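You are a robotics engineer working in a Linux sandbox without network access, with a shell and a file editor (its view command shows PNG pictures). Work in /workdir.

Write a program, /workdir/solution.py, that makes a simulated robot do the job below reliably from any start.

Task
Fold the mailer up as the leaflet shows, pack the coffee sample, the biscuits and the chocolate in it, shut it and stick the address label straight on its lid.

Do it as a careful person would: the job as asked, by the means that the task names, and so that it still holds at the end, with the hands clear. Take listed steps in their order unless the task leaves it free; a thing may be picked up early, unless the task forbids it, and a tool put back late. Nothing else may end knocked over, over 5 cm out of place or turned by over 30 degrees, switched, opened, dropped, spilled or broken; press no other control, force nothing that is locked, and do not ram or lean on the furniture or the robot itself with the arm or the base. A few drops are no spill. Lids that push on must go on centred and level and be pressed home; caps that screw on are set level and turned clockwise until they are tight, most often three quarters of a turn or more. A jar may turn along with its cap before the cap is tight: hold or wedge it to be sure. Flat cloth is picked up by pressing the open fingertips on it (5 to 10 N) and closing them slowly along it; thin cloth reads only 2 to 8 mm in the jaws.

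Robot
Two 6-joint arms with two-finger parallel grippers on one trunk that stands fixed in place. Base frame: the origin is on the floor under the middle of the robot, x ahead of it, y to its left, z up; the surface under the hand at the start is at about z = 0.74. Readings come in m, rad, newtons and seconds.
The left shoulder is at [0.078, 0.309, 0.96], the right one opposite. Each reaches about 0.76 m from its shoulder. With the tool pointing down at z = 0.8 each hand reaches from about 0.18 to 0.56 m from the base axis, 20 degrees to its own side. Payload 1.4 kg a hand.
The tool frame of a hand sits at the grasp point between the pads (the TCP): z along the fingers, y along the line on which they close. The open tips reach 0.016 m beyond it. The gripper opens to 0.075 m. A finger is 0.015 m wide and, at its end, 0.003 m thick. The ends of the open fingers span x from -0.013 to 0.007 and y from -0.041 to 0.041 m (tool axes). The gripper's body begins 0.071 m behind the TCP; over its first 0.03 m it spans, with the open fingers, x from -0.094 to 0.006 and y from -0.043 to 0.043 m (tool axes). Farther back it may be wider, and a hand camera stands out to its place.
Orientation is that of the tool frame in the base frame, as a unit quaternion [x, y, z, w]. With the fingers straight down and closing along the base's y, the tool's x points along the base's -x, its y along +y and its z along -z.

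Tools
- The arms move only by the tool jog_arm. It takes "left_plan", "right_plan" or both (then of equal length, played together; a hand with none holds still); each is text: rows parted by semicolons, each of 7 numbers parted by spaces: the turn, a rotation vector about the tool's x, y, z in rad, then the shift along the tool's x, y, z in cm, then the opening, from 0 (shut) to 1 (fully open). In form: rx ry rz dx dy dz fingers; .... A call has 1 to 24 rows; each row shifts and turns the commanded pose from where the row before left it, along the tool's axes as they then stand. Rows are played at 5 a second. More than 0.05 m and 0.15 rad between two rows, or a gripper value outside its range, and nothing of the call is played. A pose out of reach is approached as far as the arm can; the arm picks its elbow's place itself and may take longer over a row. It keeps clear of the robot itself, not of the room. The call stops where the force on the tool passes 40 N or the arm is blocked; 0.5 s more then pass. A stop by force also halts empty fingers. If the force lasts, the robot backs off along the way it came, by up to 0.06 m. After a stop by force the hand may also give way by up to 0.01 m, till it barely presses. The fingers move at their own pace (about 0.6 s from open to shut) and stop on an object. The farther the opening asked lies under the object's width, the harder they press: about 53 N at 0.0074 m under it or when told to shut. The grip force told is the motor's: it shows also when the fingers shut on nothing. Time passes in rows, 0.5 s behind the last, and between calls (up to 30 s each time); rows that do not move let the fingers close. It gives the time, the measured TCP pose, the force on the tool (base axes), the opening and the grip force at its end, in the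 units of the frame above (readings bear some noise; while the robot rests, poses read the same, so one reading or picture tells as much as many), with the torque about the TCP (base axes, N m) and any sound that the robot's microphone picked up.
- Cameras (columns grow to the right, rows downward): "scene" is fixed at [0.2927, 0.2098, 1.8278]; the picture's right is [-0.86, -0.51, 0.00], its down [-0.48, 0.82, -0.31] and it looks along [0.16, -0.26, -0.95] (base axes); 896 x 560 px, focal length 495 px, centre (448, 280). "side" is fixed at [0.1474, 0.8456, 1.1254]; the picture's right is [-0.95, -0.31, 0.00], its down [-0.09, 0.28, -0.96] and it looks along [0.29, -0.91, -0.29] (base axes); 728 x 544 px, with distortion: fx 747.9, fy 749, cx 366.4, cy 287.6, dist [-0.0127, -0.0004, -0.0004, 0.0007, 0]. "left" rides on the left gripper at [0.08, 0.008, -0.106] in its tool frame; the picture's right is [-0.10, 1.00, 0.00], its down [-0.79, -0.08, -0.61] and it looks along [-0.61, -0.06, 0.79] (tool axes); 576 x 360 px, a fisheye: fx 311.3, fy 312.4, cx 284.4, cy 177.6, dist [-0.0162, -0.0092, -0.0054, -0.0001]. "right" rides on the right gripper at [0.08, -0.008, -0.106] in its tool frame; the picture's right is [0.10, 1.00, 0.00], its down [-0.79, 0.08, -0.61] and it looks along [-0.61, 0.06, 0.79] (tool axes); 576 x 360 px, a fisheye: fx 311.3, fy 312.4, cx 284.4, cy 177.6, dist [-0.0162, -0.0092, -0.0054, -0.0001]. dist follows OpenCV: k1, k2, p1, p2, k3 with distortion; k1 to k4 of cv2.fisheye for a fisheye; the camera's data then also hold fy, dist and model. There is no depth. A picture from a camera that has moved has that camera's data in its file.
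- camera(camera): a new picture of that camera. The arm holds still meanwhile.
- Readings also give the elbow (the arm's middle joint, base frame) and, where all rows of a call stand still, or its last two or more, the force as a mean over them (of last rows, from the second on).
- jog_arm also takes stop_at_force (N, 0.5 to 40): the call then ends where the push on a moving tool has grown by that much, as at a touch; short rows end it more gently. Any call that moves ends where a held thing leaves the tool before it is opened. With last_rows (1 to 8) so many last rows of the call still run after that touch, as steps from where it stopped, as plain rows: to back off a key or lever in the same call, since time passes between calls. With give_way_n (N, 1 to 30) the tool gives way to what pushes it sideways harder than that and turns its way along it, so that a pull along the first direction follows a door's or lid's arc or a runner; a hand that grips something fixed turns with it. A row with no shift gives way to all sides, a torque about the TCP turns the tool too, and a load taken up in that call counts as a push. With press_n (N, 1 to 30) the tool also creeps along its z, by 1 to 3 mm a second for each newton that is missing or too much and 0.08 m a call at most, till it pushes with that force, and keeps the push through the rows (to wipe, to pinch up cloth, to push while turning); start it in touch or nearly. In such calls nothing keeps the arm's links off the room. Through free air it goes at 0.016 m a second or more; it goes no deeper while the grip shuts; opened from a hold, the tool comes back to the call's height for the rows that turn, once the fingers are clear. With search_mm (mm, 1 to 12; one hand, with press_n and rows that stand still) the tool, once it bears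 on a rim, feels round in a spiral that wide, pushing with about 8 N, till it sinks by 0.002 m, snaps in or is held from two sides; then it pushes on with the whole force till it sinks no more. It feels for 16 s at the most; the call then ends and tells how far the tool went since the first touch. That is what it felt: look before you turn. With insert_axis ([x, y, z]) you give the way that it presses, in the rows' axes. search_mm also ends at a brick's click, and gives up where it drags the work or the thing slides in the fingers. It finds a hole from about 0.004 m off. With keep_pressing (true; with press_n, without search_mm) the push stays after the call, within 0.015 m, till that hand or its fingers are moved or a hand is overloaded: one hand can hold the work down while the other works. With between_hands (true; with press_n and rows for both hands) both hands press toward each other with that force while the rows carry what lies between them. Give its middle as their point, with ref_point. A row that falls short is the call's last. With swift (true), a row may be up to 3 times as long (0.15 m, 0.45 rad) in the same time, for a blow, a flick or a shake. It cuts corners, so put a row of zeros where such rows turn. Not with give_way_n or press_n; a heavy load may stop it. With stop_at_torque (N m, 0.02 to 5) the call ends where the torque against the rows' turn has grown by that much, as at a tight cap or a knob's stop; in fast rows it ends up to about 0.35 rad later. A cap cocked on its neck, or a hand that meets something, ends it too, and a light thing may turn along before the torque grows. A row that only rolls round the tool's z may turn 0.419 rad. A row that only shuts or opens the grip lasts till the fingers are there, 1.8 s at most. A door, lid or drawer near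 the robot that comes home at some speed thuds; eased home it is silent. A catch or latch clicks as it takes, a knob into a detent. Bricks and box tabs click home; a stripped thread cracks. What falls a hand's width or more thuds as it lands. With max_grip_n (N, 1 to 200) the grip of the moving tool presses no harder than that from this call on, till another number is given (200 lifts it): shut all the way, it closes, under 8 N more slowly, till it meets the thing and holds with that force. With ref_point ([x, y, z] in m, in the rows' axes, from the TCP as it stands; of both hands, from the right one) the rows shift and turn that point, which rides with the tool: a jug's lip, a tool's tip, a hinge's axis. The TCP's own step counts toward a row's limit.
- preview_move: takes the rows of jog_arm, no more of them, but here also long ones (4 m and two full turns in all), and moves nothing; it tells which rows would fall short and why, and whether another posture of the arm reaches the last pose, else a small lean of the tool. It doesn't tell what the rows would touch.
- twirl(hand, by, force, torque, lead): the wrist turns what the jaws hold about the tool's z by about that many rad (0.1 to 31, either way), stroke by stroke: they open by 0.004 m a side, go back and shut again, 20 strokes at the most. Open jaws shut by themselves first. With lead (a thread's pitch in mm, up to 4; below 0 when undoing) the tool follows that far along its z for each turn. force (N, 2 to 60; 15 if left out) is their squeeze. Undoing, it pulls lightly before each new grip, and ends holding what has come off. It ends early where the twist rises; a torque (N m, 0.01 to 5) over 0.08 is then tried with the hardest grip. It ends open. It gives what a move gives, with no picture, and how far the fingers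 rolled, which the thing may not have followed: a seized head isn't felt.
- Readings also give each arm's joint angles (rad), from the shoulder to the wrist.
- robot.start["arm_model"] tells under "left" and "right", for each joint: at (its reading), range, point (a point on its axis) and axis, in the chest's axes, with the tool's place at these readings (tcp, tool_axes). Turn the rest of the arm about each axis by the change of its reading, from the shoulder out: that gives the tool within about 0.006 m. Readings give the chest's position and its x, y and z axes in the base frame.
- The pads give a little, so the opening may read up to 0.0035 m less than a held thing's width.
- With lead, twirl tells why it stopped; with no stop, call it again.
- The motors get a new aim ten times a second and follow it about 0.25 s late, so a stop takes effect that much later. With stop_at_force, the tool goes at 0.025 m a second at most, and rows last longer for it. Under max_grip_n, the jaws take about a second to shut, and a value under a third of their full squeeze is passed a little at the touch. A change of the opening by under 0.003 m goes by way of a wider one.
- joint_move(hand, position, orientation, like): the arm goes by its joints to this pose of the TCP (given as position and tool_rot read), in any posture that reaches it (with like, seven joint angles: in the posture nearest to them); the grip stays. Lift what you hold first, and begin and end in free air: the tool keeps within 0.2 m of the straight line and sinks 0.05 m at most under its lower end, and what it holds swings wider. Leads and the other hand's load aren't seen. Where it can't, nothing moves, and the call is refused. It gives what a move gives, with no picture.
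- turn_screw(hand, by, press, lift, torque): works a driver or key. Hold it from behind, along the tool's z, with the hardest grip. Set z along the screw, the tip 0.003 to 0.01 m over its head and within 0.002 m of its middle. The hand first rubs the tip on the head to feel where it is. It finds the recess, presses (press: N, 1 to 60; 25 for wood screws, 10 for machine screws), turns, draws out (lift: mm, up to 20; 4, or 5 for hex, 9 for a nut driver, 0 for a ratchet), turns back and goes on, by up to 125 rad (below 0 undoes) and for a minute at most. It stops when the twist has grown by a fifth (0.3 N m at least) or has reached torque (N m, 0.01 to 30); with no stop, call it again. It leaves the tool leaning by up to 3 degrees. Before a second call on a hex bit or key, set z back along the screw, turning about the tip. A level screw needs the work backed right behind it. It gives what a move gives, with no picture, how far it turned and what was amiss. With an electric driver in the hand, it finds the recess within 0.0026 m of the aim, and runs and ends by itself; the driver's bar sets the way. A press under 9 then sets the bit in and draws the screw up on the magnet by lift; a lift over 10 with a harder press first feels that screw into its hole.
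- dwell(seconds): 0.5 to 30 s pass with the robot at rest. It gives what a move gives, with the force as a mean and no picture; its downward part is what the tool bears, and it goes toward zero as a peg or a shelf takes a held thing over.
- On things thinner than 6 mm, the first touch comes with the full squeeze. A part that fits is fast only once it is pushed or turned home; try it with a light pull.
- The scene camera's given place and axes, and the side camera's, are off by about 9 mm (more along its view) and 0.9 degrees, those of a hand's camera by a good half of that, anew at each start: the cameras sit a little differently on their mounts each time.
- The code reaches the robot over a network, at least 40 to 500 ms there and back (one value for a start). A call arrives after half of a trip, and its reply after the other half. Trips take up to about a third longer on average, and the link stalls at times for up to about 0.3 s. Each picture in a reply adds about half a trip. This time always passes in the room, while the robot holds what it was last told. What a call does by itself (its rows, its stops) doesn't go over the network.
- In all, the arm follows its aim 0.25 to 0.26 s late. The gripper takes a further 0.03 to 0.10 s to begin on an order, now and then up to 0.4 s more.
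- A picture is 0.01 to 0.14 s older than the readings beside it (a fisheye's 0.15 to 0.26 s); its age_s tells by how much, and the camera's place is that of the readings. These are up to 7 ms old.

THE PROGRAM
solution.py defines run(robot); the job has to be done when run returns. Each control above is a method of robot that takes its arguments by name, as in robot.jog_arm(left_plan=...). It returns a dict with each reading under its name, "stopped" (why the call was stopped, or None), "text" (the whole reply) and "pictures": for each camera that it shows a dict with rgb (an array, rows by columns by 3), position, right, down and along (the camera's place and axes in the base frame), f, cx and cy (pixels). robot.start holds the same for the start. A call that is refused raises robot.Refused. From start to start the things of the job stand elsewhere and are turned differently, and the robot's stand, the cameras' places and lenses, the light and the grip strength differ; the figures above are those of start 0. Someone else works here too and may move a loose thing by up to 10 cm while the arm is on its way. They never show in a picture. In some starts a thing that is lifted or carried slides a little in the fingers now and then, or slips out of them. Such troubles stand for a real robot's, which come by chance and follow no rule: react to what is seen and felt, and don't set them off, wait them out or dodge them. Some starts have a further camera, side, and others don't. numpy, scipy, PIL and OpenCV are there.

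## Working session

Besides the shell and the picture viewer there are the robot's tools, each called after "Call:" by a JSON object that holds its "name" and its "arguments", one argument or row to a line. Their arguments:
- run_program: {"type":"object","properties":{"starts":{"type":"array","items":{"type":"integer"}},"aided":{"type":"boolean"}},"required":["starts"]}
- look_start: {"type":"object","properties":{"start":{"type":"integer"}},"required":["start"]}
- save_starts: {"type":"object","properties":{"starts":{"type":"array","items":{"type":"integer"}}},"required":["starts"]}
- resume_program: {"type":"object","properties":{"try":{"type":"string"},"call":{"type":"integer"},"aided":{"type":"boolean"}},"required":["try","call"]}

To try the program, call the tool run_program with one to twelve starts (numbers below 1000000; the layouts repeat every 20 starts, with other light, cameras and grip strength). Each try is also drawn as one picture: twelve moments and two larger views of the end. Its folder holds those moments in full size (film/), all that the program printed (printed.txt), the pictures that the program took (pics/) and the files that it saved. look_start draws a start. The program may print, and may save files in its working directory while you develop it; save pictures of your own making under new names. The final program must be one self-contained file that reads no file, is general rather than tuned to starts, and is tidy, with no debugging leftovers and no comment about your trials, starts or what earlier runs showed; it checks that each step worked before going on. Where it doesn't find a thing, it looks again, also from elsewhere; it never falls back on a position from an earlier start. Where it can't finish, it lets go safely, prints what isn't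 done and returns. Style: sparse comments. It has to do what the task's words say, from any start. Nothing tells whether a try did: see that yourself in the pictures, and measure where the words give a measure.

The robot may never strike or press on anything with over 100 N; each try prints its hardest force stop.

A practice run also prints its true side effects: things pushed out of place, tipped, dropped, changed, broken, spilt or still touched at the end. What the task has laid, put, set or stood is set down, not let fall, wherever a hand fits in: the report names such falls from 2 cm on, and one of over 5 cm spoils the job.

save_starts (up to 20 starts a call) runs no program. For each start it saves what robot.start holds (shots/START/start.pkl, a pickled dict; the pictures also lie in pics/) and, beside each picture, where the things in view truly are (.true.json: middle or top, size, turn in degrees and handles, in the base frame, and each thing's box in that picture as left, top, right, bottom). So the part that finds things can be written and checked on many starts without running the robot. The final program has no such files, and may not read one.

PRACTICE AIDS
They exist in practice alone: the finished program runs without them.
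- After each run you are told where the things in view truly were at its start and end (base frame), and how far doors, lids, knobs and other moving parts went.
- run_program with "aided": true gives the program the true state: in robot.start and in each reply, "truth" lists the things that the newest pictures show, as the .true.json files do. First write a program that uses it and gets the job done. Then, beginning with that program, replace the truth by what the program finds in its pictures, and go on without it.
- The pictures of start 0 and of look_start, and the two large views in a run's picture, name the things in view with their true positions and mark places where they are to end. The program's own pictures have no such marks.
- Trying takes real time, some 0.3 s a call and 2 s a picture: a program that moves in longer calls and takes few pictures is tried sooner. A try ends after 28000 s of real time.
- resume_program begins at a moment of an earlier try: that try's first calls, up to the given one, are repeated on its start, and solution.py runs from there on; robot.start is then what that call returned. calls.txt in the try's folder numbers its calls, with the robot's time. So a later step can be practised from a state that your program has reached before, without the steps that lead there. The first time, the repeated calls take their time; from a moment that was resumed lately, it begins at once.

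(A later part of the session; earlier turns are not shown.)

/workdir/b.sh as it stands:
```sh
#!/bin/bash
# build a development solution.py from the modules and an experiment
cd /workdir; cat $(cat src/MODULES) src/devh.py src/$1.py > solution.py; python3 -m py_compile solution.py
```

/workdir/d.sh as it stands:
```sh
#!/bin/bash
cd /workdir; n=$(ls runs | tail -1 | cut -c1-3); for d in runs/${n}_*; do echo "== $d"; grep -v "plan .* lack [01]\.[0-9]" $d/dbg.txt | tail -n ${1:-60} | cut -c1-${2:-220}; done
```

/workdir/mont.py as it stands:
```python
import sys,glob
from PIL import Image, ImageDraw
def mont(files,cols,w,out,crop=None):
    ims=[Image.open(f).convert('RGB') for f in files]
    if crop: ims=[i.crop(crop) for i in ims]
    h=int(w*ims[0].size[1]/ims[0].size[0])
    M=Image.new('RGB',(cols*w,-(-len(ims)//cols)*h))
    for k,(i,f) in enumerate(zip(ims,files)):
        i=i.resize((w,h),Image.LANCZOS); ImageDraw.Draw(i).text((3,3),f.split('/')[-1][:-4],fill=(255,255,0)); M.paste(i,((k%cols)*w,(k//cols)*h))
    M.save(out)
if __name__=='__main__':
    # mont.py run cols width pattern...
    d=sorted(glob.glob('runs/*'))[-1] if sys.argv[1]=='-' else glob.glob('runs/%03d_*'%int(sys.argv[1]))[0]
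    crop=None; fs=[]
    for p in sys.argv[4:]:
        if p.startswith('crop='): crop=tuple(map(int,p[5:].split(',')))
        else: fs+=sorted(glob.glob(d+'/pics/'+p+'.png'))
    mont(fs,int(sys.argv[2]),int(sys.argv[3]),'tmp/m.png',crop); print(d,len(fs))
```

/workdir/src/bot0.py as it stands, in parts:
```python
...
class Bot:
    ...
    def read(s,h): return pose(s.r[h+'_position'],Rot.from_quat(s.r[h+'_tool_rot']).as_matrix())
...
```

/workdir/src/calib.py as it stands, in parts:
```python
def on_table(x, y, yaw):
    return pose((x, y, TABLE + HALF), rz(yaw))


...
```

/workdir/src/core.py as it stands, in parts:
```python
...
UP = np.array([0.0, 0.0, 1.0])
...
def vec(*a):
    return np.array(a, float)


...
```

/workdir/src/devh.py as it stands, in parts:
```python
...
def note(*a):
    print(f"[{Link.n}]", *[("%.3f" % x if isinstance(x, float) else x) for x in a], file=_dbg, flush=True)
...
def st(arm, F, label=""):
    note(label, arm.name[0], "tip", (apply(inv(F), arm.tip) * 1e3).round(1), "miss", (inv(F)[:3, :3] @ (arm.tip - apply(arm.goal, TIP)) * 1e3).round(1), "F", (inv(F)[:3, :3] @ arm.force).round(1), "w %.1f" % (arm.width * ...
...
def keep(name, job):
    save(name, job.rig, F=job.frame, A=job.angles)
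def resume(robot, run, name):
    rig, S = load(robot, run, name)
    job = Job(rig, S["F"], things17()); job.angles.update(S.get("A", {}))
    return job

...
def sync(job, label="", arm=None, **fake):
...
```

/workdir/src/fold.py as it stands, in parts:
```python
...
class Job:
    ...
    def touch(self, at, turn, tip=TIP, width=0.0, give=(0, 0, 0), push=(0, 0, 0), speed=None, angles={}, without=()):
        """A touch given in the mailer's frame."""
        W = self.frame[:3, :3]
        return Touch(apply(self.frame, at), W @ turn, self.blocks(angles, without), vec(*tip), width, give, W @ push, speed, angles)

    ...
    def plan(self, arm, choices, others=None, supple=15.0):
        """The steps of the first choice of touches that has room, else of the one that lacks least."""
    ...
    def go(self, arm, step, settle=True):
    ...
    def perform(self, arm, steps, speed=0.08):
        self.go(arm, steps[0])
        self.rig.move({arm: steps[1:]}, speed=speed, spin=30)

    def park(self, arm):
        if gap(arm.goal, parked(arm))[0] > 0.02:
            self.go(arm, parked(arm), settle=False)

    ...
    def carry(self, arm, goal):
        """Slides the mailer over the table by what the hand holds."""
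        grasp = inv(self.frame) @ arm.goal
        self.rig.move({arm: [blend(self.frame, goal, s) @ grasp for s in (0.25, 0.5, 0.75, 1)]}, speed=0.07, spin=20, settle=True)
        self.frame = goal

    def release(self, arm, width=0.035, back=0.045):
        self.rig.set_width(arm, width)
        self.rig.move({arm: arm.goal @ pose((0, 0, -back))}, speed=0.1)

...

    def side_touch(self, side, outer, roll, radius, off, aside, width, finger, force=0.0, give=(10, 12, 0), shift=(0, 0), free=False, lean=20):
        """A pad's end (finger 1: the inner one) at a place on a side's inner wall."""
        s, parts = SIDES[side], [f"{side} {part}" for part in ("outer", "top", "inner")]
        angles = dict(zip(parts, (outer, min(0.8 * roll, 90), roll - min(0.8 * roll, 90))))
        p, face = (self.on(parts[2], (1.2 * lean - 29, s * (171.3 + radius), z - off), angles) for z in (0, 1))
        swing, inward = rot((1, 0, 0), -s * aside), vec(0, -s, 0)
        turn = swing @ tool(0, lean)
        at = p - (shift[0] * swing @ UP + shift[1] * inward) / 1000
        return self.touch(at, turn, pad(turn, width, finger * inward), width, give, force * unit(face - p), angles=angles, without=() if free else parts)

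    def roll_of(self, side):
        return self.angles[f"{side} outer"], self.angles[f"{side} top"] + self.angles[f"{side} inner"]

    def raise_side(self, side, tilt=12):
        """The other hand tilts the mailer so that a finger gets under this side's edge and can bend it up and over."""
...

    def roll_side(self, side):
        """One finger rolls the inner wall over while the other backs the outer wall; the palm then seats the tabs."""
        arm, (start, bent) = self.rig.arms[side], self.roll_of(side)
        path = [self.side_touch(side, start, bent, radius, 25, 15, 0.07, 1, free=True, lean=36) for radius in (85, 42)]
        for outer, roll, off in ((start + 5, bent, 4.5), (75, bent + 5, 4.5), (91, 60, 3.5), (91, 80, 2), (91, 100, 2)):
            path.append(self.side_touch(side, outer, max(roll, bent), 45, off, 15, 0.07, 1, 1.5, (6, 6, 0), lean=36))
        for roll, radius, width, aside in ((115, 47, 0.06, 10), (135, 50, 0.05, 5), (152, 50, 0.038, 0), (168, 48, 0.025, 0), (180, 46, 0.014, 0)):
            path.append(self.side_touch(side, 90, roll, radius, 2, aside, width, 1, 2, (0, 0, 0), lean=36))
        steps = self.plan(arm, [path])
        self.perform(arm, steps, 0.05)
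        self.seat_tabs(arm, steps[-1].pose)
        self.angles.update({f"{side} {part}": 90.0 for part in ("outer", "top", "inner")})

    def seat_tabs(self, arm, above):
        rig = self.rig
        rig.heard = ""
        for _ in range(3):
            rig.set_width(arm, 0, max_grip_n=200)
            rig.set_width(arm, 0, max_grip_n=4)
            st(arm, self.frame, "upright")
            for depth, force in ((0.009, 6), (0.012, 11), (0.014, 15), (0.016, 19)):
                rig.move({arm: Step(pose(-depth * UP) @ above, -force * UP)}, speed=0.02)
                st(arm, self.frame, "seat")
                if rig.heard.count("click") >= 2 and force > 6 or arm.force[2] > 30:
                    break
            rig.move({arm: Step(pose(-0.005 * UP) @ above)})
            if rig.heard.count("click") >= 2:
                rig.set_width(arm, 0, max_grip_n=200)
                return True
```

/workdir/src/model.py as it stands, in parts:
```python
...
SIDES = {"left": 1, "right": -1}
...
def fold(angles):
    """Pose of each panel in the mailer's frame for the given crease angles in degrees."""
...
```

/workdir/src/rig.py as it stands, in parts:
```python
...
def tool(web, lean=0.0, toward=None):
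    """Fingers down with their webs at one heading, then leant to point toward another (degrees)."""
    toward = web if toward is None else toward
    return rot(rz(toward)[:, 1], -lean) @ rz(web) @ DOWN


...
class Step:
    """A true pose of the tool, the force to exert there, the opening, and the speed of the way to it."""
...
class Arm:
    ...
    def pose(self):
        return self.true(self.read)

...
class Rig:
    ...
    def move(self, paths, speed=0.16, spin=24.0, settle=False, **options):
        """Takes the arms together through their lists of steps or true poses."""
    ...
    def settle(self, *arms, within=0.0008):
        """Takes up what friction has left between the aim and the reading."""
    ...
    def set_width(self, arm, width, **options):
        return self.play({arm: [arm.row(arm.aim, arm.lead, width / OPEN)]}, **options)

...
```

Call:
{"name": "resume_program", "arguments": {
  "try": "053_start17",
  "call": 330,
  "aided": true
}}

```text
start 17: the program ran to its end; ended at 646 s after 48 calls; force stops 0; side effects: gift box right side is still touched; gift box right inner is still touched; picture: runs/058_start17/film.png
truly, at the start (base frame, m): mailer middle [0.341, -0.033, 0.741], turned -101.0 degrees; coffee sample middle [0.593, 0.288, 0.756], turned 88.0 degrees; mailer inside top [0.345, -0.034, 0.743], turned -101.0 degrees; biscuits middle [0.499, 0.302, 0.756], turned 79.0 degrees; chocolate middle [0.407, 0.305, 0.756], turned 87.0 degrees; address label middle [0.436, -0.362, 0.815], turned -101.0 degrees; mailer right outer wall middle [0.317, -0.16, 0.741], turned to -0.0 degrees (shut 90.0, open 0.0); mailer right wall top middle [0.309, -0.198, 0.741], turned to 0.0 degrees (shut 90.0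, open 0.0); mailer right front ear middle [0.228, -0.13, 0.741], turned to -0.0 degrees (shut 90.0, open 0.0); mailer right back ear middle [0.41, -0.165, 0.741], turned to 0.0 degrees (shut 90.0, open 0.0); mailer front wall middle [0.249, -0.015, 0.741], turned to 0.0 degrees (shut 90.0, open 0.0); mailer back wall middle [0.434, -0.051, 0.741], turned to -0.0 degrees (shut 90.0, open 0.0); mailer right inner wall middle [0.302, -0.235, 0.741], turned to 0.0 degrees (shut 90.0, open 0.0); mailer right lid wing middle [0.504, -0.176, 0.741], turned to 0.0 degrees (shut 90.0, open 0.0); mailer left outer wall middle [0.366, 0.093, 0.741], turned to -0.0 degrees (shut 90.0, open 0.0); mailer lid middle [0.525, -0.069, 0.741], turned to -0.0 degrees (shut 90.0, open 0.0)
truly, at the end (base frame, m): mailer middle [0.343, -0.054, 0.743], turned -91.0 degrees; coffee sample middle [0.593, 0.288, 0.756], turned 88.0 degrees; mailer inside top [0.347, -0.054, 0.744], turned -91.0 degrees; biscuits middle [0.499, 0.302, 0.756], turned 79.0 degrees; chocolate middle [0.407, 0.305, 0.756], turned 87.0 degrees; address label middle [0.436, -0.362, 0.815], turned -101.0 degrees; mailer right outer wall middle [0.342, -0.147, 0.778], turned to 90.3 degrees (shut 90.0, open 0.0); mailer right inner wall middle [0.342, -0.141, 0.779], turned to 96.7 degrees (shut 90.0, open 0.0); mailer right back ear middle [0.378, -0.145, 0.778], turned to 89.9 degrees (shut 90.0, open 0.0); mailer right front ear middle [0.306, -0.143, 0.78], turned to 89.9 degrees (shut 90.0, open 0.0); mailer right wall top middle [0.343, -0.144, 0.814], turned to 83.7 degrees (shut 90.0, open 0.0); mailer left inner wall middle [0.348, 0.093, 0.835], turned to 1.5 degrees (shut 90.0, open 0.0); mailer left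 lid wing middle [0.419, 0.053, 0.869], turned to 0.2 degrees (shut 90.0, open 0.0); mailer back wall middle [0.406, -0.055, 0.777], turned to 84.8 degrees (shut 90.0, open 0.0); mailer front wall middle [0.282, -0.053, 0.779], turned to 84.7 degrees (shut 90.0, open 0.0); mailer right lid wing middle [0.414, -0.164, 0.869], turned to 0.2 degrees (shut 90.0, open 0.0)
truly, parts that move: mailer right outer wall turns from 90 (shut) to 0 (open) degrees: -0 at the start, -0 to 90.3 on the way, 90.3 at the end; mailer right wall top turns from 90 (shut) to 0 (open) degrees: 0 at the start, 0 to 94.1 on the way, 83.7 at the end; mailer right front ear turns from 90 (shut) to 0 (open) degrees: -0 at the start, -0 to 89.9 on the way, 89.9 at the end; mailer right back ear turns from 90 (shut) to 0 (open) degrees: 0 at the start, 0 to 91.7 on the way, 89.9 at the end; mailer front wall turns from 90 (shut) to 0 (open) degrees: 0 at the start, 0 to 86 on the way, 84.7 at the end; mailer back wall turns from 90 (shut) to 0 (open) degrees: -0 at the start, -0 to 86.3 on the way, 84.8 at the end; mailer right inner wall turns from 90 (shut) to 0 (open) degrees: 0 at the start, 0 to 111 on the way, 96.7 at the end; mailer right lid wing turns from 90 (shut) to 0 (open) degrees: 0 at the start, 0 to 0.2 on the way, 0.2 at the end
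CRASH
```

```bash
cd /workdir; ./d.sh 52 220
```

```text
== runs/058_start17
[339] upright r tip [ 21.3 -92.6  31.5] miss [ 6.3 -1.4  5.8] F [1.4 1.6 0.4] w 9.0
[340] TEXT heard: click, click
[340] seat r tip [ 19.5 -90.5  19.7] miss [4.5 0.7 3. ] F [ 1.2 -0.1  8.3] w 9.2
[341] seat r tip [ 14.7 -90.8  11.5] miss [-0.4  0.4 -2.2] F [2.9 1.5 9.9] w 9.1
[346] right [0.359, -0.031, 0.743] 4.000 1 Lbackear=87 Lfrontear=83 Rbackear=90 Rfrontear=90 Rinner=98 Router=90 Rtop=83
[346] right r tip [ 16.4 -90.6  17.3] miss [ 0.2 -1.3 -3.4] F [ 0.7 -0.1 -4.2] w 8.6
[352] free [0.356, -0.03, 0.743] 5.000 0 back=86 front=86 Lbackear=87 Rbackear=90 Rfrontear=90 Rinner=98 Router=90 Rtop=83
[361] carried [0.344, -0.05, 0.743] -1.000 1 back=86 front=86 Lbackear=87 Rbackear=90 Rfrontear=90 Rinner=97 Router=90 Rtop=83
[361] CHECKPOINT right
[378] raised [0.343, -0.054, 0.743] -1.000 1 back=85 front=85 Linner=2 Rbackear=90 Rfrontear=90 Rinner=97 Router=90 Rtop=84
[378] CHECKPOINT raised
[378]   plan left lack 7.0 other arm choice 0
[378] Traceback (most recent call last):
  File "solution.py", line 1205, in run
    try: main(Link(robot))
         ~~~~^^^^^^^^^^^^^
  File "solution.py", line 1277, in main
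    job.roll_side('left')
    ~~~~~~~~~~~~~^^^^^^^^
  File "solution.py", line 1138, in roll_side
    steps = self.plan(arm, [path])
  File "solution.py", line 920, in plan
    raise Failed(f"the {arm.name} hand has no room ({best[1]})")
sol.Failed: the left hand has no room (other arm)
```

```bash
cd /workdir; python3 - <<'EOF'
s=open('src/fold.py').read()
a=s.index("    def roll_side(self")
s=s[:a]+'''    def roll_side(self, side):
        """One finger rolls the inner wall over while the other backs the outer wall; the palm then seats the tabs."""
        arm, (start, bent) = self.rig.arms[side], self.roll_of(side)

        def touches(lean):
            kw = dict(finger=1, u=1.2 * lean - 29)
            path = [self.side_touch(side, start, bent, radius, 25, 15, 0.07, free=True, lean=lean, **kw) for radius in (85, 42)]
            for outer, roll, off in ((start + 5, bent, 4.5), (75, bent + 5, 4.5), (91, 60, 3.5), (91, 80, 2), (91, 100, 2)):
                path.append(self.side_touch(side, outer, max(roll, bent), 45, off, 15, 0.07, force=1.5, give=(6, 6, 0), lean=lean, **kw))
            for roll, radius, width, aside in ((115, 47, 0.06, 10), (135, 50, 0.05, 5), (152, 50, 0.038, 0), (168, 48, 0.025, 0), (180, 46, 0.014, 0)):
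                late = np.interp(roll, (100, 168), (lean, 40))
                path.append(self.side_touch(side, 90, roll, radius, 2, aside, width, force=2, give=(0, 0, 0), lean=late, **kw))
            return path

        steps = self.plan(arm, map(touches, (36, 30)))
        self.perform(arm, steps, 0.05)
        self.seat_tabs(arm, steps[-1].pose)
        self.angles.update({f"{side} {part}": 90.0 for part in ("outer", "top", "inner")})

    def seat_tabs(self, arm, above):
        rig = self.rig
        rig.heard = ""
        for _ in range(3):
            rig.set_width(arm, 0, max_grip_n=200)
            rig.set_width(arm, 0, max_grip_n=4)
            st(arm, self.frame, "upright")
            for depth, force in ((0.009, 8), (0.012, 13), (0.014, 17), (0.016, 21), (0.018, 25)):
                rig.move({arm: Step(pose(-depth * UP) @ above, -force * UP)}, speed=0.02)
                st(arm, self.frame, "seat")
                if arm.force[2] > (20 if rig.heard.count("click") >= 2 else 28):
                    break
            rig.move({arm: Step(pose(-0.009 * UP) @ above)})
            if rig.heard.count("click") >= 2:
                break
        rig.set_width(arm, 0.03, max_grip_n=200)
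        rig.move({arm: pose(0.06 * UP) @ above}, speed=0.1)

    def grip_wall(self, arm, side, leans=(52, 46, 40)):
        def touches(lean):
            at = vec(0.0012 * lean - 0.032, SIDES[side] * 0.0897, 0)
            return [self.touch(at + z * UP, tool(0, lean), width=0.04) for z in (0.09, 0.042)]

        self.perform(arm, self.plan(arm, map(touches, leans)))
        self.rig.settle(arm, within=0.0015)
        self.rig.set_width(arm, 0)
        note("  gripped", arm.width)
'''
s=s.replace("shift=(0, 0), free=False, lean=20):","shift=(0, 0), free=False, lean=20, u=-5):").replace("(1.2 * lean - 29, s * (171.3","(u, s * (171.3")
open('src/fold.py','w').write(s)
EOF
cat > src/x2.py <<'EOF'
def main(robot):
    job=resume(robot,'053_start17','raised'); rig=job.rig
    L,R=rig.left,rig.right
    job.angles.update({'right outer':50,'right top':44,'right inner':2})
    job.roll_side('right')
    job.release(L,0.03,0.06); job.park(L)
    sync(job,'free',R)
    job.grip_wall(R,'right')
    job.carry(R,on_table(0.335,-0.04,0)); rig.move({R:Step(R.goal,-7*UP)})
    sync(job,'carried',R)
    if not FAKE: keep('right',job)
    job.raise_side('left')
    sync(job,'raised',L)
    if not FAKE: keep('raised',job)
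    job.angles.update({'left outer':50,'left top':44,'left inner':2})
    job.roll_side('left')
    sync(job,'left',L)
    job.release(R,0.04,0.06); job.park(L); job.park(R)
    sync(job,'box',L)
    if not FAKE: keep('box',job)
EOF
./b.sh x2; python3 fake.py | grep -v "seat\|upright"
```

```text
  plan right lack 0.5 right front ear choice 0
  plan right lack 0.0  choice 0
  gripped 0.000
  plan left lack 0.0  choice 0
  plan left lack 1.4 left front ear choice 0
robot time 110 s, cpu 13 s
```

Call:
{"name": "resume_program", "arguments": {
  "try": "053_start17",
  "call": 330,
  "aided": true
}}

```text
start 17: the program ran to its end; ended at 658 s after 56 calls; force stops 0; side effects: none; picture: runs/059_start17/film.png
truly, at the start (base frame, m): mailer middle [0.341, -0.033, 0.741], turned -101.0 degrees; coffee sample middle [0.593, 0.288, 0.756], turned 88.0 degrees; mailer inside top [0.345, -0.034, 0.743], turned -101.0 degrees; biscuits middle [0.499, 0.302, 0.756], turned 79.0 degrees; chocolate middle [0.407, 0.305, 0.756], turned 87.0 degrees; address label middle [0.436, -0.362, 0.815], turned -101.0 degrees; mailer right outer wall middle [0.317, -0.16, 0.741], turned to -0.0 degrees (shut 90.0, open 0.0); mailer right wall top middle [0.309, -0.198, 0.741], turned to 0.0 degrees (shut 90.0, open 0.0); mailer right front ear middle [0.228, -0.13, 0.741], turned to -0.0 degrees (shut 90.0, open 0.0); mailer right back ear middle [0.41, -0.165, 0.741], turned to 0.0 degrees (shut 90.0, open 0.0); mailer front wall middle [0.249, -0.015, 0.741], turned to 0.0 degrees (shut 90.0, open 0.0); mailer back wall middle [0.434, -0.051, 0.741], turned to -0.0 degrees (shut 90.0, open 0.0); mailer right inner wall middle [0.302, -0.235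, 0.741], turned to 0.0 degrees (shut 90.0, open 0.0); mailer right lid wing middle [0.504, -0.176, 0.741], turned to 0.0 degrees (shut 90.0, open 0.0); mailer left outer wall middle [0.366, 0.093, 0.741], turned to -0.0 degrees (shut 90.0, open 0.0); mailer lid middle [0.525, -0.069, 0.741], turned to -0.0 degrees (shut 90.0, open 0.0)
truly, at the end (base frame, m): mailer middle [0.372, -0.196, 0.741], turned -81.0 degrees; coffee sample middle [0.593, 0.288, 0.756], turned 88.0 degrees; mailer inside top [0.376, -0.196, 0.743], turned -81.0 degrees; biscuits middle [0.499, 0.302, 0.756], turned 79.0 degrees; chocolate middle [0.407, 0.305, 0.756], turned 87.0 degrees; address label middle [0.436, -0.362, 0.815], turned -101.0 degrees; mailer left back ear middle [0.394, -0.096, 0.778], turned to 76.9 degrees (shut 90.0, open 0.0); mailer left lid wing middle [0.429, -0.078, 0.869], turned to 0.2 degrees (shut 90.0, open 0.0); mailer lid middle [0.446, -0.185, 0.869], turned to -0.2 degrees (shut 90.0, open 0.0); mailer back wall middle [0.435, -0.187, 0.777], turned to 83.3 degrees (shut 90.0, open 0.0); mailer left front ear middle [0.323, -0.104, 0.776], turned to 68.6 degrees (shut 90.0, open 0.0); mailer left outer wall middle [0.352, -0.069, 0.742], turned to 0.0 degrees (shut 90.0, open 0.0); mailer front wall middle [0.314, -0.206, 0.777], turned to 89.5 degrees (shut 90.0, open 0.0); mailer left wall top middle [0.346, -0.031, 0.742], turned to 0.5 degrees (shut 90.0, open 0.0); mailer tuck flap middle [0.456, -0.183, 0.958], turned to -0.0 degrees (shut 90.0, open 0.0); mailer right wall top middle [0.386, -0.286, 0.813], turned to 80.7 degrees (shut 90.0, open 0.0)
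truly, parts that move: mailer right outer wall turns from 90 (shut) to 0 (open) degrees: -0 at the start, -0 to 90 on the way, 89.7 at the end; mailer right wall top turns from 90 (shut) to 0 (open) degrees: 0 at the start, 0 to 94.3 on the way, 80.7 at the end; mailer right front ear turns from 90 (shut) to 0 (open) degrees: -0 at the start, -0 to 89.6 on the way, 89.5 at the end; mailer right back ear turns from 90 (shut) to 0 (open) degrees: 0 at the start, 0 to 91.7 on the way, 89.7 at the end; mailer front wall turns from 90 (shut) to 0 (open) degrees: 0 at the start, 0 to 89.5 on the way, 89.5 at the end; mailer back wall turns from 90 (shut) to 0 (open) degrees: -0 at the start, -0 to 86.3 on the way, 83.3 at the end; mailer right inner wall turns from 90 (shut) to 0 (open) degrees: 0 at the start, 0 to 110.9 on the way, 98.6 at the end; mailer right lid wing turns from 90 (shut) to 0 (open) degrees: 0 at the start, 0 to 0.2 on the way, 0.2 at the end
CRASH
```

```bash
cd /workdir; ./d.sh 52 220
```

```text
== runs/059_start17
[336] upright r tip [ 19.5 -92.2  31.6] miss [ 4.6 -1.   5.8] F [0.5 0.7 0.6] w 9.2
[337] TEXT heard: click, click
[337] seat r tip [ 17.8 -90.4  16.7] miss [ 2.8  0.8 -0.1] F [ 0.4 -0.1  9.9] w 9.6
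[338] seat r tip [ 15.7 -90.2  14.1] miss [0.8 1.  0.3] F [-1.6  0.4 19.6] w 9.5
[339] seat r tip [ 14.7 -90.7  13.3] miss [-0.3  0.5  1.5] F [ 0.2  0.5 19.3] w 9.5
[340] seat r tip [ 14.6 -90.7  13.2] miss [-0.4  0.5  3.4] F [ 1.1  0.3 20.1] w 9.5
[349] free [0.354, -0.03, 0.741] 8.000 0 back=83 front=90 Rbackear=90 Rfrontear=90 Rinner=97 Router=90 Rtop=82
[360]   gripped 0.005
[369] carried [0.345, -0.022, 0.743] 1.000 1 back=83 front=90 Rbackear=90 Rfrontear=90 Rinner=98 Router=90 Rtop=82
[369] CHECKPOINT right
[381] STOPPED stopped in row 3 (right hand): the held thing left the tool; the commanded pose is now the measured one
[386] raised [0.372, -0.196, 0.741] 9.000 0 back=83 front=90 Lbackear=77 Lfrontear=69 Rtop=81
[386] CHECKPOINT raised
[386]   plan left lack 70.8 other arm choice 1
[386] Traceback (most recent call last):
  File "solution.py", line 1222, in run
    try: main(Link(robot))
         ~~~~^^^^^^^^^^^^^
  File "solution.py", line 1294, in main
    job.roll_side('left')
    ~~~~~~~~~~~~~^^^^^^^^
  File "solution.py", line 1144, in roll_side
    steps = self.plan(arm, map(touches, (36, 30)))
  File "solution.py", line 920, in plan
    raise Failed(f"the {arm.name} hand has no room ({best[1]})")
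sol.Failed: the left hand has no room (other arm)
```

```bash
cd /workdir; python3 mont.py - 3 600 '*_right' '*_scene' '*_side'; sed -n 349,386p runs/059_start17/calls.txt | awk '{printf "%s:%s ", $1,$2}'
```

```text
runs/059_start17 9
349:611.6 350:613.2 351:614.2 352:615.2 353:616.2 354:617.2 355:618.8 356:619.7 357:620.7 358:621.6 359:622.6 360:623.8 361:625.4 362:626.6 363:627.5 364:628.7 365:629.6 366:630.8 367:631.1 368:631.5 369:631.9 370:634.1 371:635.1 372:636.1 373:637.0 374:638.0 375:641.1 376:642.1 377:643.1 378:644.0 379:645.0 380:647.2 381:648.6 382:653.1 383:656.4 384:656.6 385:657.1 386:657.4 
```

View /workdir/tmp/m.png

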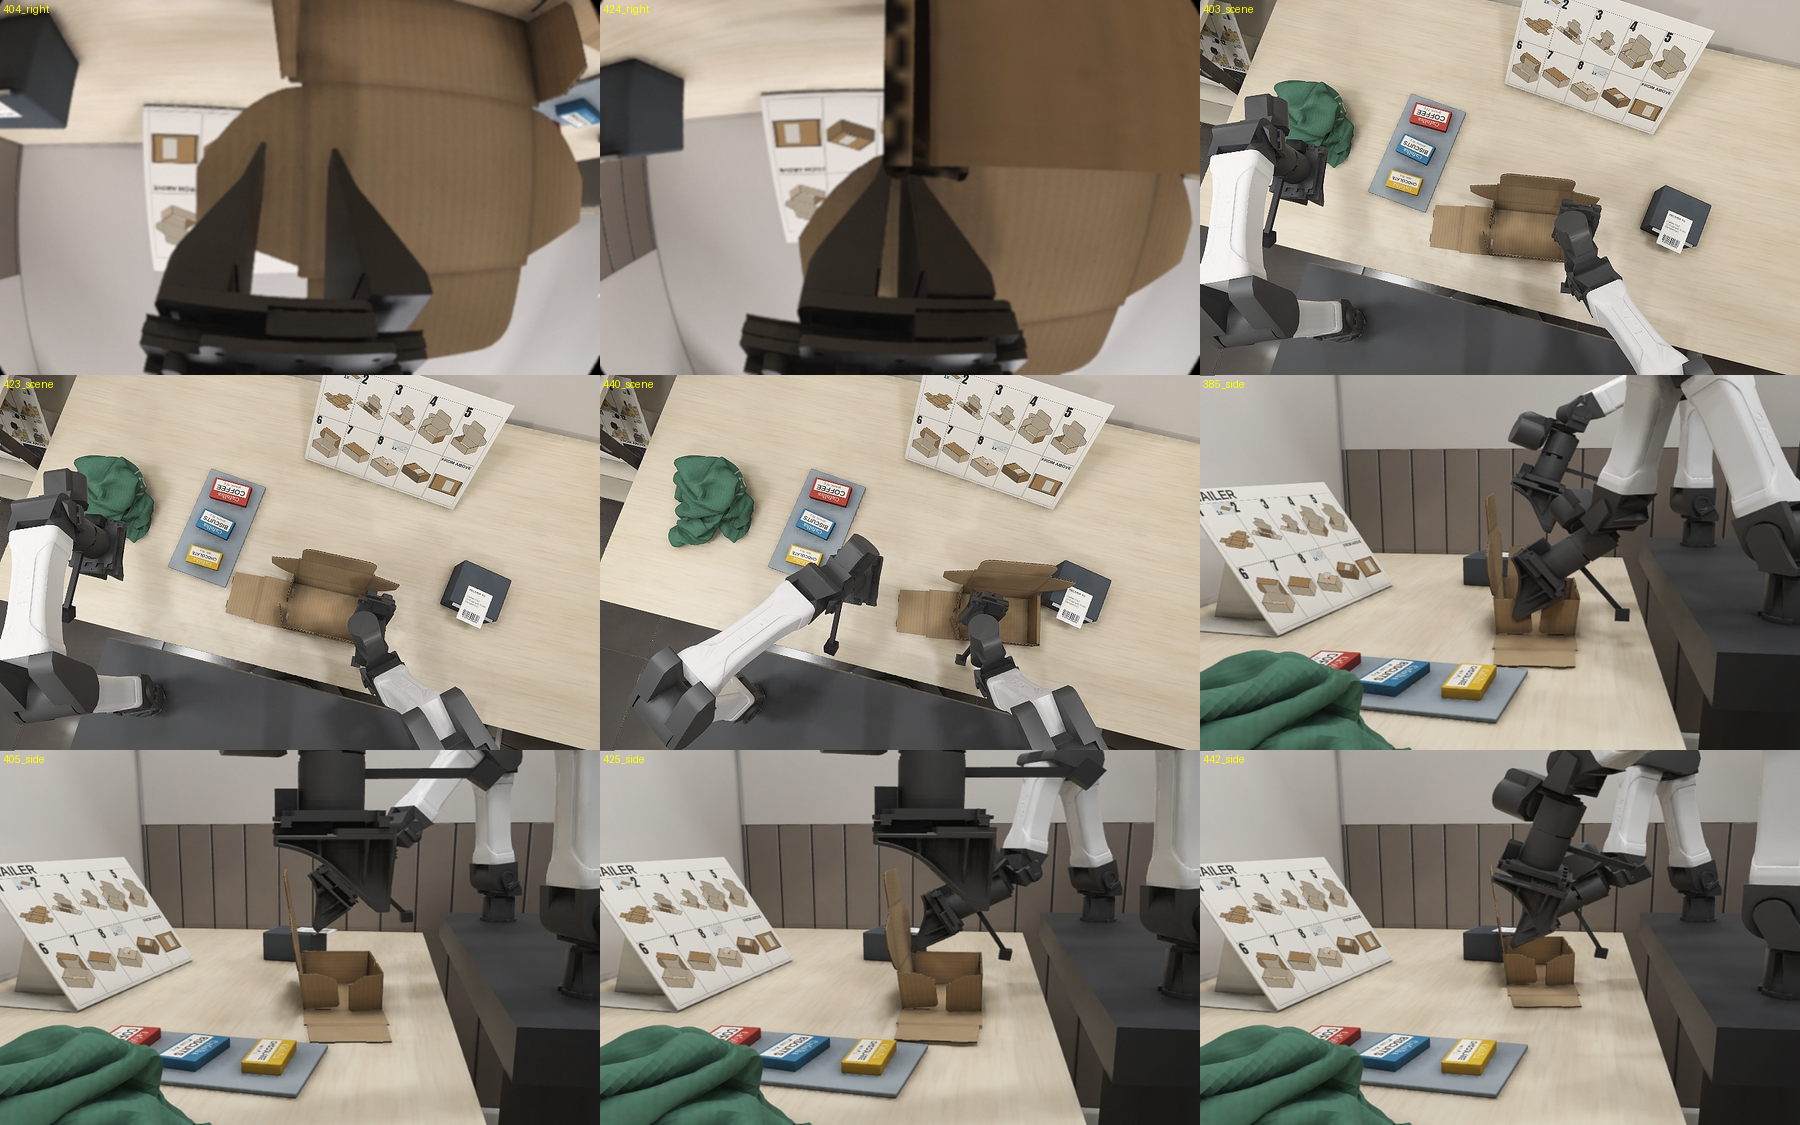

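```bash
cd /workdir; cat >> src/devh.py <<'EOF'
def watch(job):
    """Previews every jog and notes those that fall short or end far from their command."""
    rig = job.rig; inner = rig.robot
    if FAKE: return
    play = type(rig).play
    class P:
        def __getattr__(s, n): return getattr(inner, n)
        def jog_arm(s, **kw):
            p = inner.r.preview_move(**{k: v for k, v in kw.items() if k.endswith('_plan')})
            if "every row is in reach" not in p["text"]: note("PREVIEW", p["text"][:300].replace("\n", " | "))
            return inner.jog_arm(**kw)
    rig.robot = P()
EOF
cat > src/x2.py <<'EOF'
def main(robot):
    job=resume(robot,'053_start17','raised'); rig=job.rig
    L,R=rig.left,rig.right
    job.angles.update({'right outer':50,'right top':44,'right inner':2})
    job.roll_side('right')
    sync(job,'seated',R)
    job.release(L,0.03,0.06); sync(job,'released',R); job.park(L)
    sync(job,'free',R)
    if not FAKE: keep('free',job)
    watch(job)
    at = vec(0.030, -0.0897, 0)
    steps=job.plan(R,[[job.touch(at + z * UP, tool(0, 52), width=0.04) for z in (0.09, 0.07,0.055,0.042)]])
    job.go(R,steps[0]); st(R,job.frame); note(R.q,R.chain.lo,R.chain.hi)
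    for s in steps[1:]:
        rig.move({R:s}); st(R,job.frame); note(R.q); sync(job,'',R)
EOF
./b.sh x2; python3 fake.py | grep -v "seat\|upright"
```

```text
  plan right lack 0.5 right front ear choice 0
  plan right lack 0.0  choice 0
 r tip [ 30.  -89.7  90. ] miss [ 0.  0. -0.] F [0. 0. 0.] w 40.0
[ 0.702  0.112  2.547 -0.386  2.052  0.523] [-2.583 -1.536  0.035 -1.536  0.035 -2.059] [3.019 2.059 3.054 1.536 3.107 2.059]
 r tip [ 30.  -89.7  70. ] miss [0. 0. 0.] F [0. 0. 0.] w 40.0
[ 0.703  0.197  2.574 -0.497  2.053  0.524]
 r tip [ 30.  -89.7  55. ] miss [-0. -0. -0.] F [0. 0. 0.] w 40.0
[ 0.703  0.266  2.589 -0.581  2.053  0.524]
 r tip [ 30.  -89.7  42. ] miss [ 0.  0. -0.] F [0. 0. 0.] w 40.0
[ 0.704  0.33   2.598 -0.653  2.054  0.525]
robot time 45 s, cpu 1 s
```

Call:
{"name": "resume_program", "arguments": {
  "try": "053_start17",
  "call": 330,
  "aided": true
}}

```text
start 17: the program ran to its end; ended at 632 s after 51 calls; force stops 0; side effects: none; picture: runs/060_start17/film.png
truly, at the start (base frame, m): mailer middle [0.341, -0.033, 0.741], turned -101.0 degrees; coffee sample middle [0.593, 0.288, 0.756], turned 88.0 degrees; mailer inside top [0.345, -0.034, 0.743], turned -101.0 degrees; biscuits middle [0.499, 0.302, 0.756], turned 79.0 degrees; chocolate middle [0.407, 0.305, 0.756], turned 87.0 degrees; address label middle [0.436, -0.362, 0.815], turned -101.0 degrees; mailer right outer wall middle [0.317, -0.16, 0.741], turned to -0.0 degrees (shut 90.0, open 0.0); mailer right wall top middle [0.309, -0.198, 0.741], turned to 0.0 degrees (shut 90.0, open 0.0); mailer right front ear middle [0.228, -0.13, 0.741], turned to -0.0 degrees (shut 90.0, open 0.0); mailer right back ear middle [0.41, -0.165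, 0.741], turned to 0.0 degrees (shut 90.0, open 0.0); mailer front wall middle [0.249, -0.015, 0.741], turned to 0.0 degrees (shut 90.0, open 0.0); mailer back wall middle [0.434, -0.051, 0.741], turned to -0.0 degrees (shut 90.0, open 0.0); mailer right inner wall middle [0.302, -0.235, 0.741], turned to 0.0 degrees (shut 90.0, open 0.0); mailer right lid wing middle [0.504, -0.176, 0.741], turned to 0.0 degrees (shut 90.0, open 0.0); mailer left outer wall middle [0.366, 0.093, 0.741], turned to -0.0 degrees (shut 90.0, open 0.0); mailer lid middle [0.525, -0.069, 0.741], turned to -0.0 degrees (shut 90.0, open 0.0)
truly, at the end (base frame, m): mailer middle [0.361, -0.031, 0.741], turned -81.0 degrees; coffee sample middle [0.593, 0.288, 0.756], turned 88.0 degrees; mailer inside top [0.365, -0.031, 0.743], turned -81.0 degrees; biscuits middle [0.499, 0.302, 0.756], turned 79.0 degrees; chocolate middle [0.407, 0.305, 0.756], turned 87.0 degrees; address label middle [0.436, -0.362, 0.815], turned -101.0 degrees; mailer right lid wing middle [0.451, -0.127, 0.869], turned to -0.1 degrees (shut 90.0, open 0.0); mailer right wall top middle [0.374, -0.12, 0.813], turned to 81.2 degrees (shut 90.0, open 0.0); mailer right back ear middle [0.411, -0.115, 0.779], turned to 89.7 degrees (shut 90.0, open 0.0); mailer lid middle [0.434, -0.02, 0.869], turned to -0.5 degrees (shut 90.0, open 0.0); mailer right inner wall middle [0.374, -0.117, 0.779], turned to 98.1 degrees (shut 90.0, open 0.0); mailer right outer wall middle [0.375, -0.124, 0.777], turned to 89.6 degrees (shut 90.0, open 0.0); mailer back wall middle [0.423, -0.022, 0.777], turned to 83.3 degrees (shut 90.0, open 0.0); mailer right front ear middle [0.34, -0.126, 0.777], turned to 89.5 degrees (shut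 90.0, open 0.0); mailer tuck flap middle [0.445, -0.018, 0.958], turned to -0.0 degrees (shut 90.0, open 0.0); mailer front wall middle [0.3, -0.041, 0.777], turned to 86.0 degrees (shut 90.0, open 0.0)
truly, parts that move: mailer right outer wall turns from 90 (shut) to 0 (open) degrees: -0 at the start, -0 to 90 on the way, 89.6 at the end; mailer right wall top turns from 90 (shut) to 0 (open) degrees: 0 at the start, 0 to 94.2 on the way, 81.2 at the end; mailer right front ear turns from 90 (shut) to 0 (open) degrees: -0 at the start, -0 to 90.2 on the way, 89.5 at the end; mailer right back ear turns from 90 (shut) to 0 (open) degrees: 0 at the start, 0 to 91.7 on the way, 89.7 at the end; mailer front wall turns from 90 (shut) to 0 (open) degrees: 0 at the start, 0 to 86 on the way, 86 at the end; mailer back wall turns from 90 (shut) to 0 (open) degrees: -0 at the start, -0 to 86.4 on the way, 83.3 at the end; mailer right inner wall turns from 90 (shut) to 0 (open) degrees: 0 at the start, 0 to 110.6 on the way, 98.1 at the end; mailer right lid wing turns from 90 (shut) to 0 (open) degrees: 0 at the start, -0.1 to 0.2 on the way, -0.1 at the end
```

```bash
cd /workdir; ./d.sh 52 320
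```

```text
== runs/060_start17
[336] upright r tip [ 20.1 -92.   32. ] miss [ 5.1 -0.8  6.3] F [1.4 2.2 0.9] w 9.0
[337] TEXT heard: click, click
[337] seat r tip [ 19.  -90.3  20.3] miss [4.  0.9 3.5] F [-1.3 -0.3 13.3] w 9.5
[338] seat r tip [ 17.  -90.2  14.4] miss [2.  0.9 0.6] F [ 0.3  0.5 18.6] w 9.1
[339] seat r tip [ 16.4 -90.2  14. ] miss [1.5 1.  2.2] F [-0.4 -0.5 19.8] w 9.1
[340] seat r tip [ 16.4 -90.2  14. ] miss [1.5 1.  4.2] F [-0.7  0.2 19.1] w 9.1
[341] seat r tip [ 16.4 -90.2  14. ] miss [1.5 1.  6.2] F [ 0.1 -0.6 19.8] w 9.1
[347] seated [0.365, -0.033, 0.742] 7.000 0 back=86 Lbackear=84 Lfrontear=79 Rbackear=90 Rtop=81
[352] released [0.36, -0.031, 0.741] 8.000 0 front=86 Lbackear=84 Lfrontear=71 Rbackear=90 Rtop=81
[356] free [0.36, -0.031, 0.741] 8.000 0 back=83 front=86 Rbackear=90 Rfrontear=90 Rinner=98 Router=90 Rtop=81
[356] CHECKPOINT free
[361]  r tip [ 51.4 -81.1 123.3] miss [21.4  8.6 33.3] F [-0.4  0.3  1. ] w 39.9
[361] [ 0.663  0.075  2.556 -0.541  1.99   0.441] [-2.583 -1.536  0.035 -1.536  0.035 -2.059] [3.019 2.059 3.054 1.536 3.107 2.059]
[362]  r tip [ 62.3 -75.3 122.9] miss [32.3 14.4 52.9] F [-0.2 -0.4  1.8] w 39.9
[362] [ 0.665  0.132  2.564 -0.666  1.993  0.436]
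[365]  [0.36, -0.031, 0.741] 8.000 0 back=83 front=86 Rbackear=90 Rfrontear=90 Rinner=98 Router=90 Rtop=81
[366]  r tip [ 64.9 -72.8 107.8] miss [34.9 16.9 52.8] F [-1.3 -0.3  3.1] w 39.9
[366] [ 0.667  0.207  2.569 -0.745  1.992  0.437]
[369]  [0.36, -0.031, 0.741] 8.000 0 back=83 front=86 Rbackear=90 Rfrontear=90 Rinner=98 Router=90 Rtop=81
[370]  r tip [ 67.8 -72.4  94.9] miss [37.8 17.3 52.9] F [0.3 1.1 3.2] w 39.9
[370] [ 0.665  0.275  2.571 -0.818  1.993  0.438]
[373]  [0.361, -0.031, 0.741] 9.000 0 back=83 front=86 Rbackear=90 Rfrontear=90 Rinner=98 Router=90 Rtop=81
```

```bash
cd /workdir; grep -h -i "short\|reach" runs/04[4-6]*/dbg.txt runs/0[0-3]*/dbg.txt runs/*/printed.txt 2>/dev/null | grep -v "^.*plan \|cannot reach" | cut -c1-420 | sort | uniq | head -12
cat > src/x2.py <<'EOF'
def main(robot):
    job=resume(robot,'053_start17','raised'); rig=job.rig
    L,R=rig.left,rig.right
    job.angles.update({'right outer':50,'right top':44,'right inner':2})
    watch(job)
    job.roll_side('right')
    st(R,job.frame)
EOF
./b.sh x2
```

```text
[117]      key [0.412 0.051 0.819] tilt [0 0 0] {'reach': 11.2}
[134]      key [0.398 0.054 0.783] tilt [0 0 0] {'lid': 2.9, 'tuck': 2.9, 'left wing': 3.0, 'reach': 57.3}
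[134]      key [0.398 0.054 0.783] tilt [0 0 0] {'reach': 5.4}
[134]      key [0.403 0.054 0.822] tilt [0 0 0] {'reach': 3.7}
[134]      key [0.406 0.054 0.822] tilt [0 0 0] {'reach': 60.5}
[134]      key [0.409 0.054 0.821] tilt [0 0 0] {'reach': 71.4}
[313] right hand would fall short: row 6, 7, 8 (row 6: the arm would meet the other arm; short by 0.005 m and 0.0 rad; no clear posture reaches the last pose from here)
[313] {'stopped': None, 'right hand would fall short': 'row 6, 7, 8 (row 6: the arm would meet the other arm; short by 0.005 m and 0.0 rad; no clear posture reaches the last pose from here)'}
[35] dict_keys(['stopped', 'text', 'every row is in reach', 'pictures'])
[35] every row is in reach
[35] right hand would fall short: row 3, 4, 5, 6 (row 3: the arm would meet the robot's body; short by 0.019 m and 0.0 rad; no clear posture reaches the last pose from here; it does with the tool turned by [-0.122, 0.227, -0.017] rad about the base axes)
[93] preview {'stopped': None, 'text': 'every row is in reach', 'every row is in reach': '', 'truth': [{'name': 'mailer', 'centre': [0.341, -0.033, 0.742], 'size': [0.186, 0.118, 0.003], 'yaw': -101.0, 'tilt': 0, 'foot_top_z': [0.74, 0.743]}, {'name': 'coffee sample', 'centre': [0.593, 0.288, 0.756], 'size': [0.1, 0.056, 0.017], 'yaw': 88.0, 'tilt': 0, 'foot_top_z': [0.748, 0.765]}, {'name': 'mailer inside', 'top': [
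```

Call:
{"name": "resume_program", "arguments": {
  "try": "053_start17",
  "call": 330,
  "aided": false
}}

```text
start 17: the program ran to its end; ended at 607 s after 28 calls; force stops 0; side effects: gift box left front ear is still touched; gift box left back ear is still touched; picture: runs/061_start17/film.png
truly, at the start (base frame, m): mailer middle [0.341, -0.033, 0.741], turned -101.0 degrees; coffee sample middle [0.593, 0.288, 0.756], turned 88.0 degrees; mailer inside top [0.345, -0.034, 0.743], turned -101.0 degrees; biscuits middle [0.499, 0.302, 0.756], turned 79.0 degrees; chocolate middle [0.407, 0.305, 0.756], turned 87.0 degrees; address label middle [0.436, -0.362, 0.815], turned -101.0 degrees; mailer right outer wall middle [0.317, -0.16, 0.741], turned to -0.0 degrees (shut 90.0, open 0.0); mailer right wall top middle [0.309, -0.198, 0.741], turned to 0.0 degrees (shut 90.0, open 0.0); mailer right front ear middle [0.228, -0.13, 0.741], turned to -0.0 degrees (shut 90.0, open 0.0); mailer right back ear middle [0.41, -0.165, 0.741], turned to 0.0 degrees (shut 90.0, open 0.0); mailer front wall middle [0.249, -0.015, 0.741], turned to 0.0 degrees (shut 90.0, open 0.0); mailer back wall middle [0.434, -0.051, 0.741], turned to -0.0 degrees (shut 90.0, open 0.0); mailer right inner wall middle [0.302, -0.235, 0.741], turned to 0.0 degrees (shut 90.0, open 0.0); mailer right lid wing middle [0.504, -0.176, 0.741], turned to 0.0 degrees (shut 90.0, open 0.0); mailer left outer wall middle [0.366, 0.093, 0.741], turned to -0.0 degrees (shut 90.0, open 0.0); mailer lid middle [0.525, -0.069, 0.741], turned to -0.0 degrees (shut 90.0, open 0.0)
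truly, at the end (base frame, m): mailer middle [0.365, -0.034, 0.742], turned -83.0 degrees; coffee sample middle [0.593, 0.288, 0.756], turned 88.0 degrees; mailer inside top [0.369, -0.033, 0.743], turned -83.0 degrees; biscuits middle [0.499, 0.302, 0.756], turned 79.0 degrees; chocolate middle [0.407, 0.305, 0.756], turned 87.0 degrees; address label middle [0.436, -0.362, 0.815], turned -101.0 degrees; mailer left back ear middle [0.388, 0.063, 0.777], turned to 83.6 degrees (shut 90.0, open 0.0); mailer right lid wing middle [0.445, -0.132, 0.871], turned to 0.2 degrees (shut 90.0, open 0.0); mailer left front ear middle [0.318, 0.056, 0.778], turned to 79.2 degrees (shut 90.0, open 0.0); mailer left outer wall middle [0.349, 0.094, 0.742], turned to 0.8 degrees (shut 90.0, open 0.0); mailer right wall top middle [0.377, -0.123, 0.814], turned to 81.4 degrees (shut 90.0, open 0.0); mailer left wall top middle [0.344, 0.133, 0.742], turned to 0.4 degrees (shut 90.0, open 0.0); mailer lid middle [0.432, -0.024, 0.87], turned to -0.3 degrees (shut 90.0, open 0.0); mailer left lid wing middle [0.418, 0.083, 0.87], turned to 0.2 degrees (shut 90.0, open 0.0); mailer back wall middle [0.426, -0.026, 0.778], turned to 86.4 degrees (shut 90.0, open 0.0); mailer right back ear middle [0.411, -0.118, 0.778], turned to 89.5 degrees (shut 90.0, open 0.0)
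truly, parts that move: mailer right outer wall turns from 90 (shut) to 0 (open) degrees: -0 at the start, -0 to 90.3 on the way, 90.3 at the end; mailer right wall top turns from 90 (shut) to 0 (open) degrees: 0 at the start, 0 to 94.2 on the way, 81.4 at the end; mailer right front ear turns from 90 (shut) to 0 (open) degrees: -0 at the start, -0 to 90.1 on the way, 89.9 at the end; mailer right back ear turns from 90 (shut) to 0 (open) degrees: 0 at the start, 0 to 91.6 on the way, 89.5 at the end; mailer front wall turns from 90 (shut) to 0 (open) degrees: 0 at the start, 0 to 84.8 on the way, 84.8 at the end; mailer back wall turns from 90 (shut) to 0 (open) degrees: -0 at the start, -0 to 86.4 on the way, 86.4 at the end; mailer right inner wall turns from 90 (shut) to 0 (open) degrees: 0 at the start, 0 to 111.4 on the way, 97.3 at the end; mailer right lid wing turns from 90 (shut) to 0 (open) degrees: 0 at the start, 0 to 0.2 on the way, 0.2 at the end
```

```bash
cd /workdir; ./d.sh 52 420
```

```text
== runs/061_start17
[336] upright r tip [ 19.9 -92.1  32.1] miss [ 4.9 -0.9  6.3] F [0.3 2.3 1.8] w 9.1
[337] TEXT heard: click, click
[337] seat r tip [ 18.7 -90.5  19.2] miss [3.7 0.7 2.5] F [-0.1 -1.6 12.8] w 9.5
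[338] seat r tip [ 16.5 -89.8  14.5] miss [1.6 1.4 0.7] F [ 0.5  0.5 17.7] w 9.4
[338] PREVIEW right hand would fall short: row 1 (row 1: the arm would meet the robot's body; short by 0.02 m and 0.07 rad; no clear posture reaches the last pose from here; it does with the tool turned by [0.0, 0.262, -0.017] rad about the base axes)
[339] seat r tip [ 16.2 -90.1  14. ] miss [1.3 1.1 2.2] F [-1.2 -0.6 19.2] w 9.4
[339] PREVIEW right hand would fall short: row 1 (row 1: the arm would meet the robot's body; short by 0.023 m and 0.07 rad; no clear posture reaches the last pose from here; it does with the tool turned by [0.0, 0.262, -0.017] rad about the base axes)
[340] seat r tip [ 16.2 -90.1  14. ] miss [1.3 1.1 4.2] F [-0.6  0.6 19. ] w 9.4
[340] PREVIEW right hand would fall short: row 1 (row 1: the arm would meet the robot's body; short by 0.022 m and 0.07 rad; no clear posture reaches the last pose from here; it does with the tool turned by [0.0, 0.262, -0.017] rad about the base axes)
[341] seat r tip [ 16.2 -90.1  14. ] miss [1.3 1.1 6.2] F [-1.   0.8 19.1] w 9.4
[344]  r tip [ 45.8 -79.7 136. ] miss [30.8 11.5 50.3] F [-0.3 -0.5 -3.1] w 30.0
```

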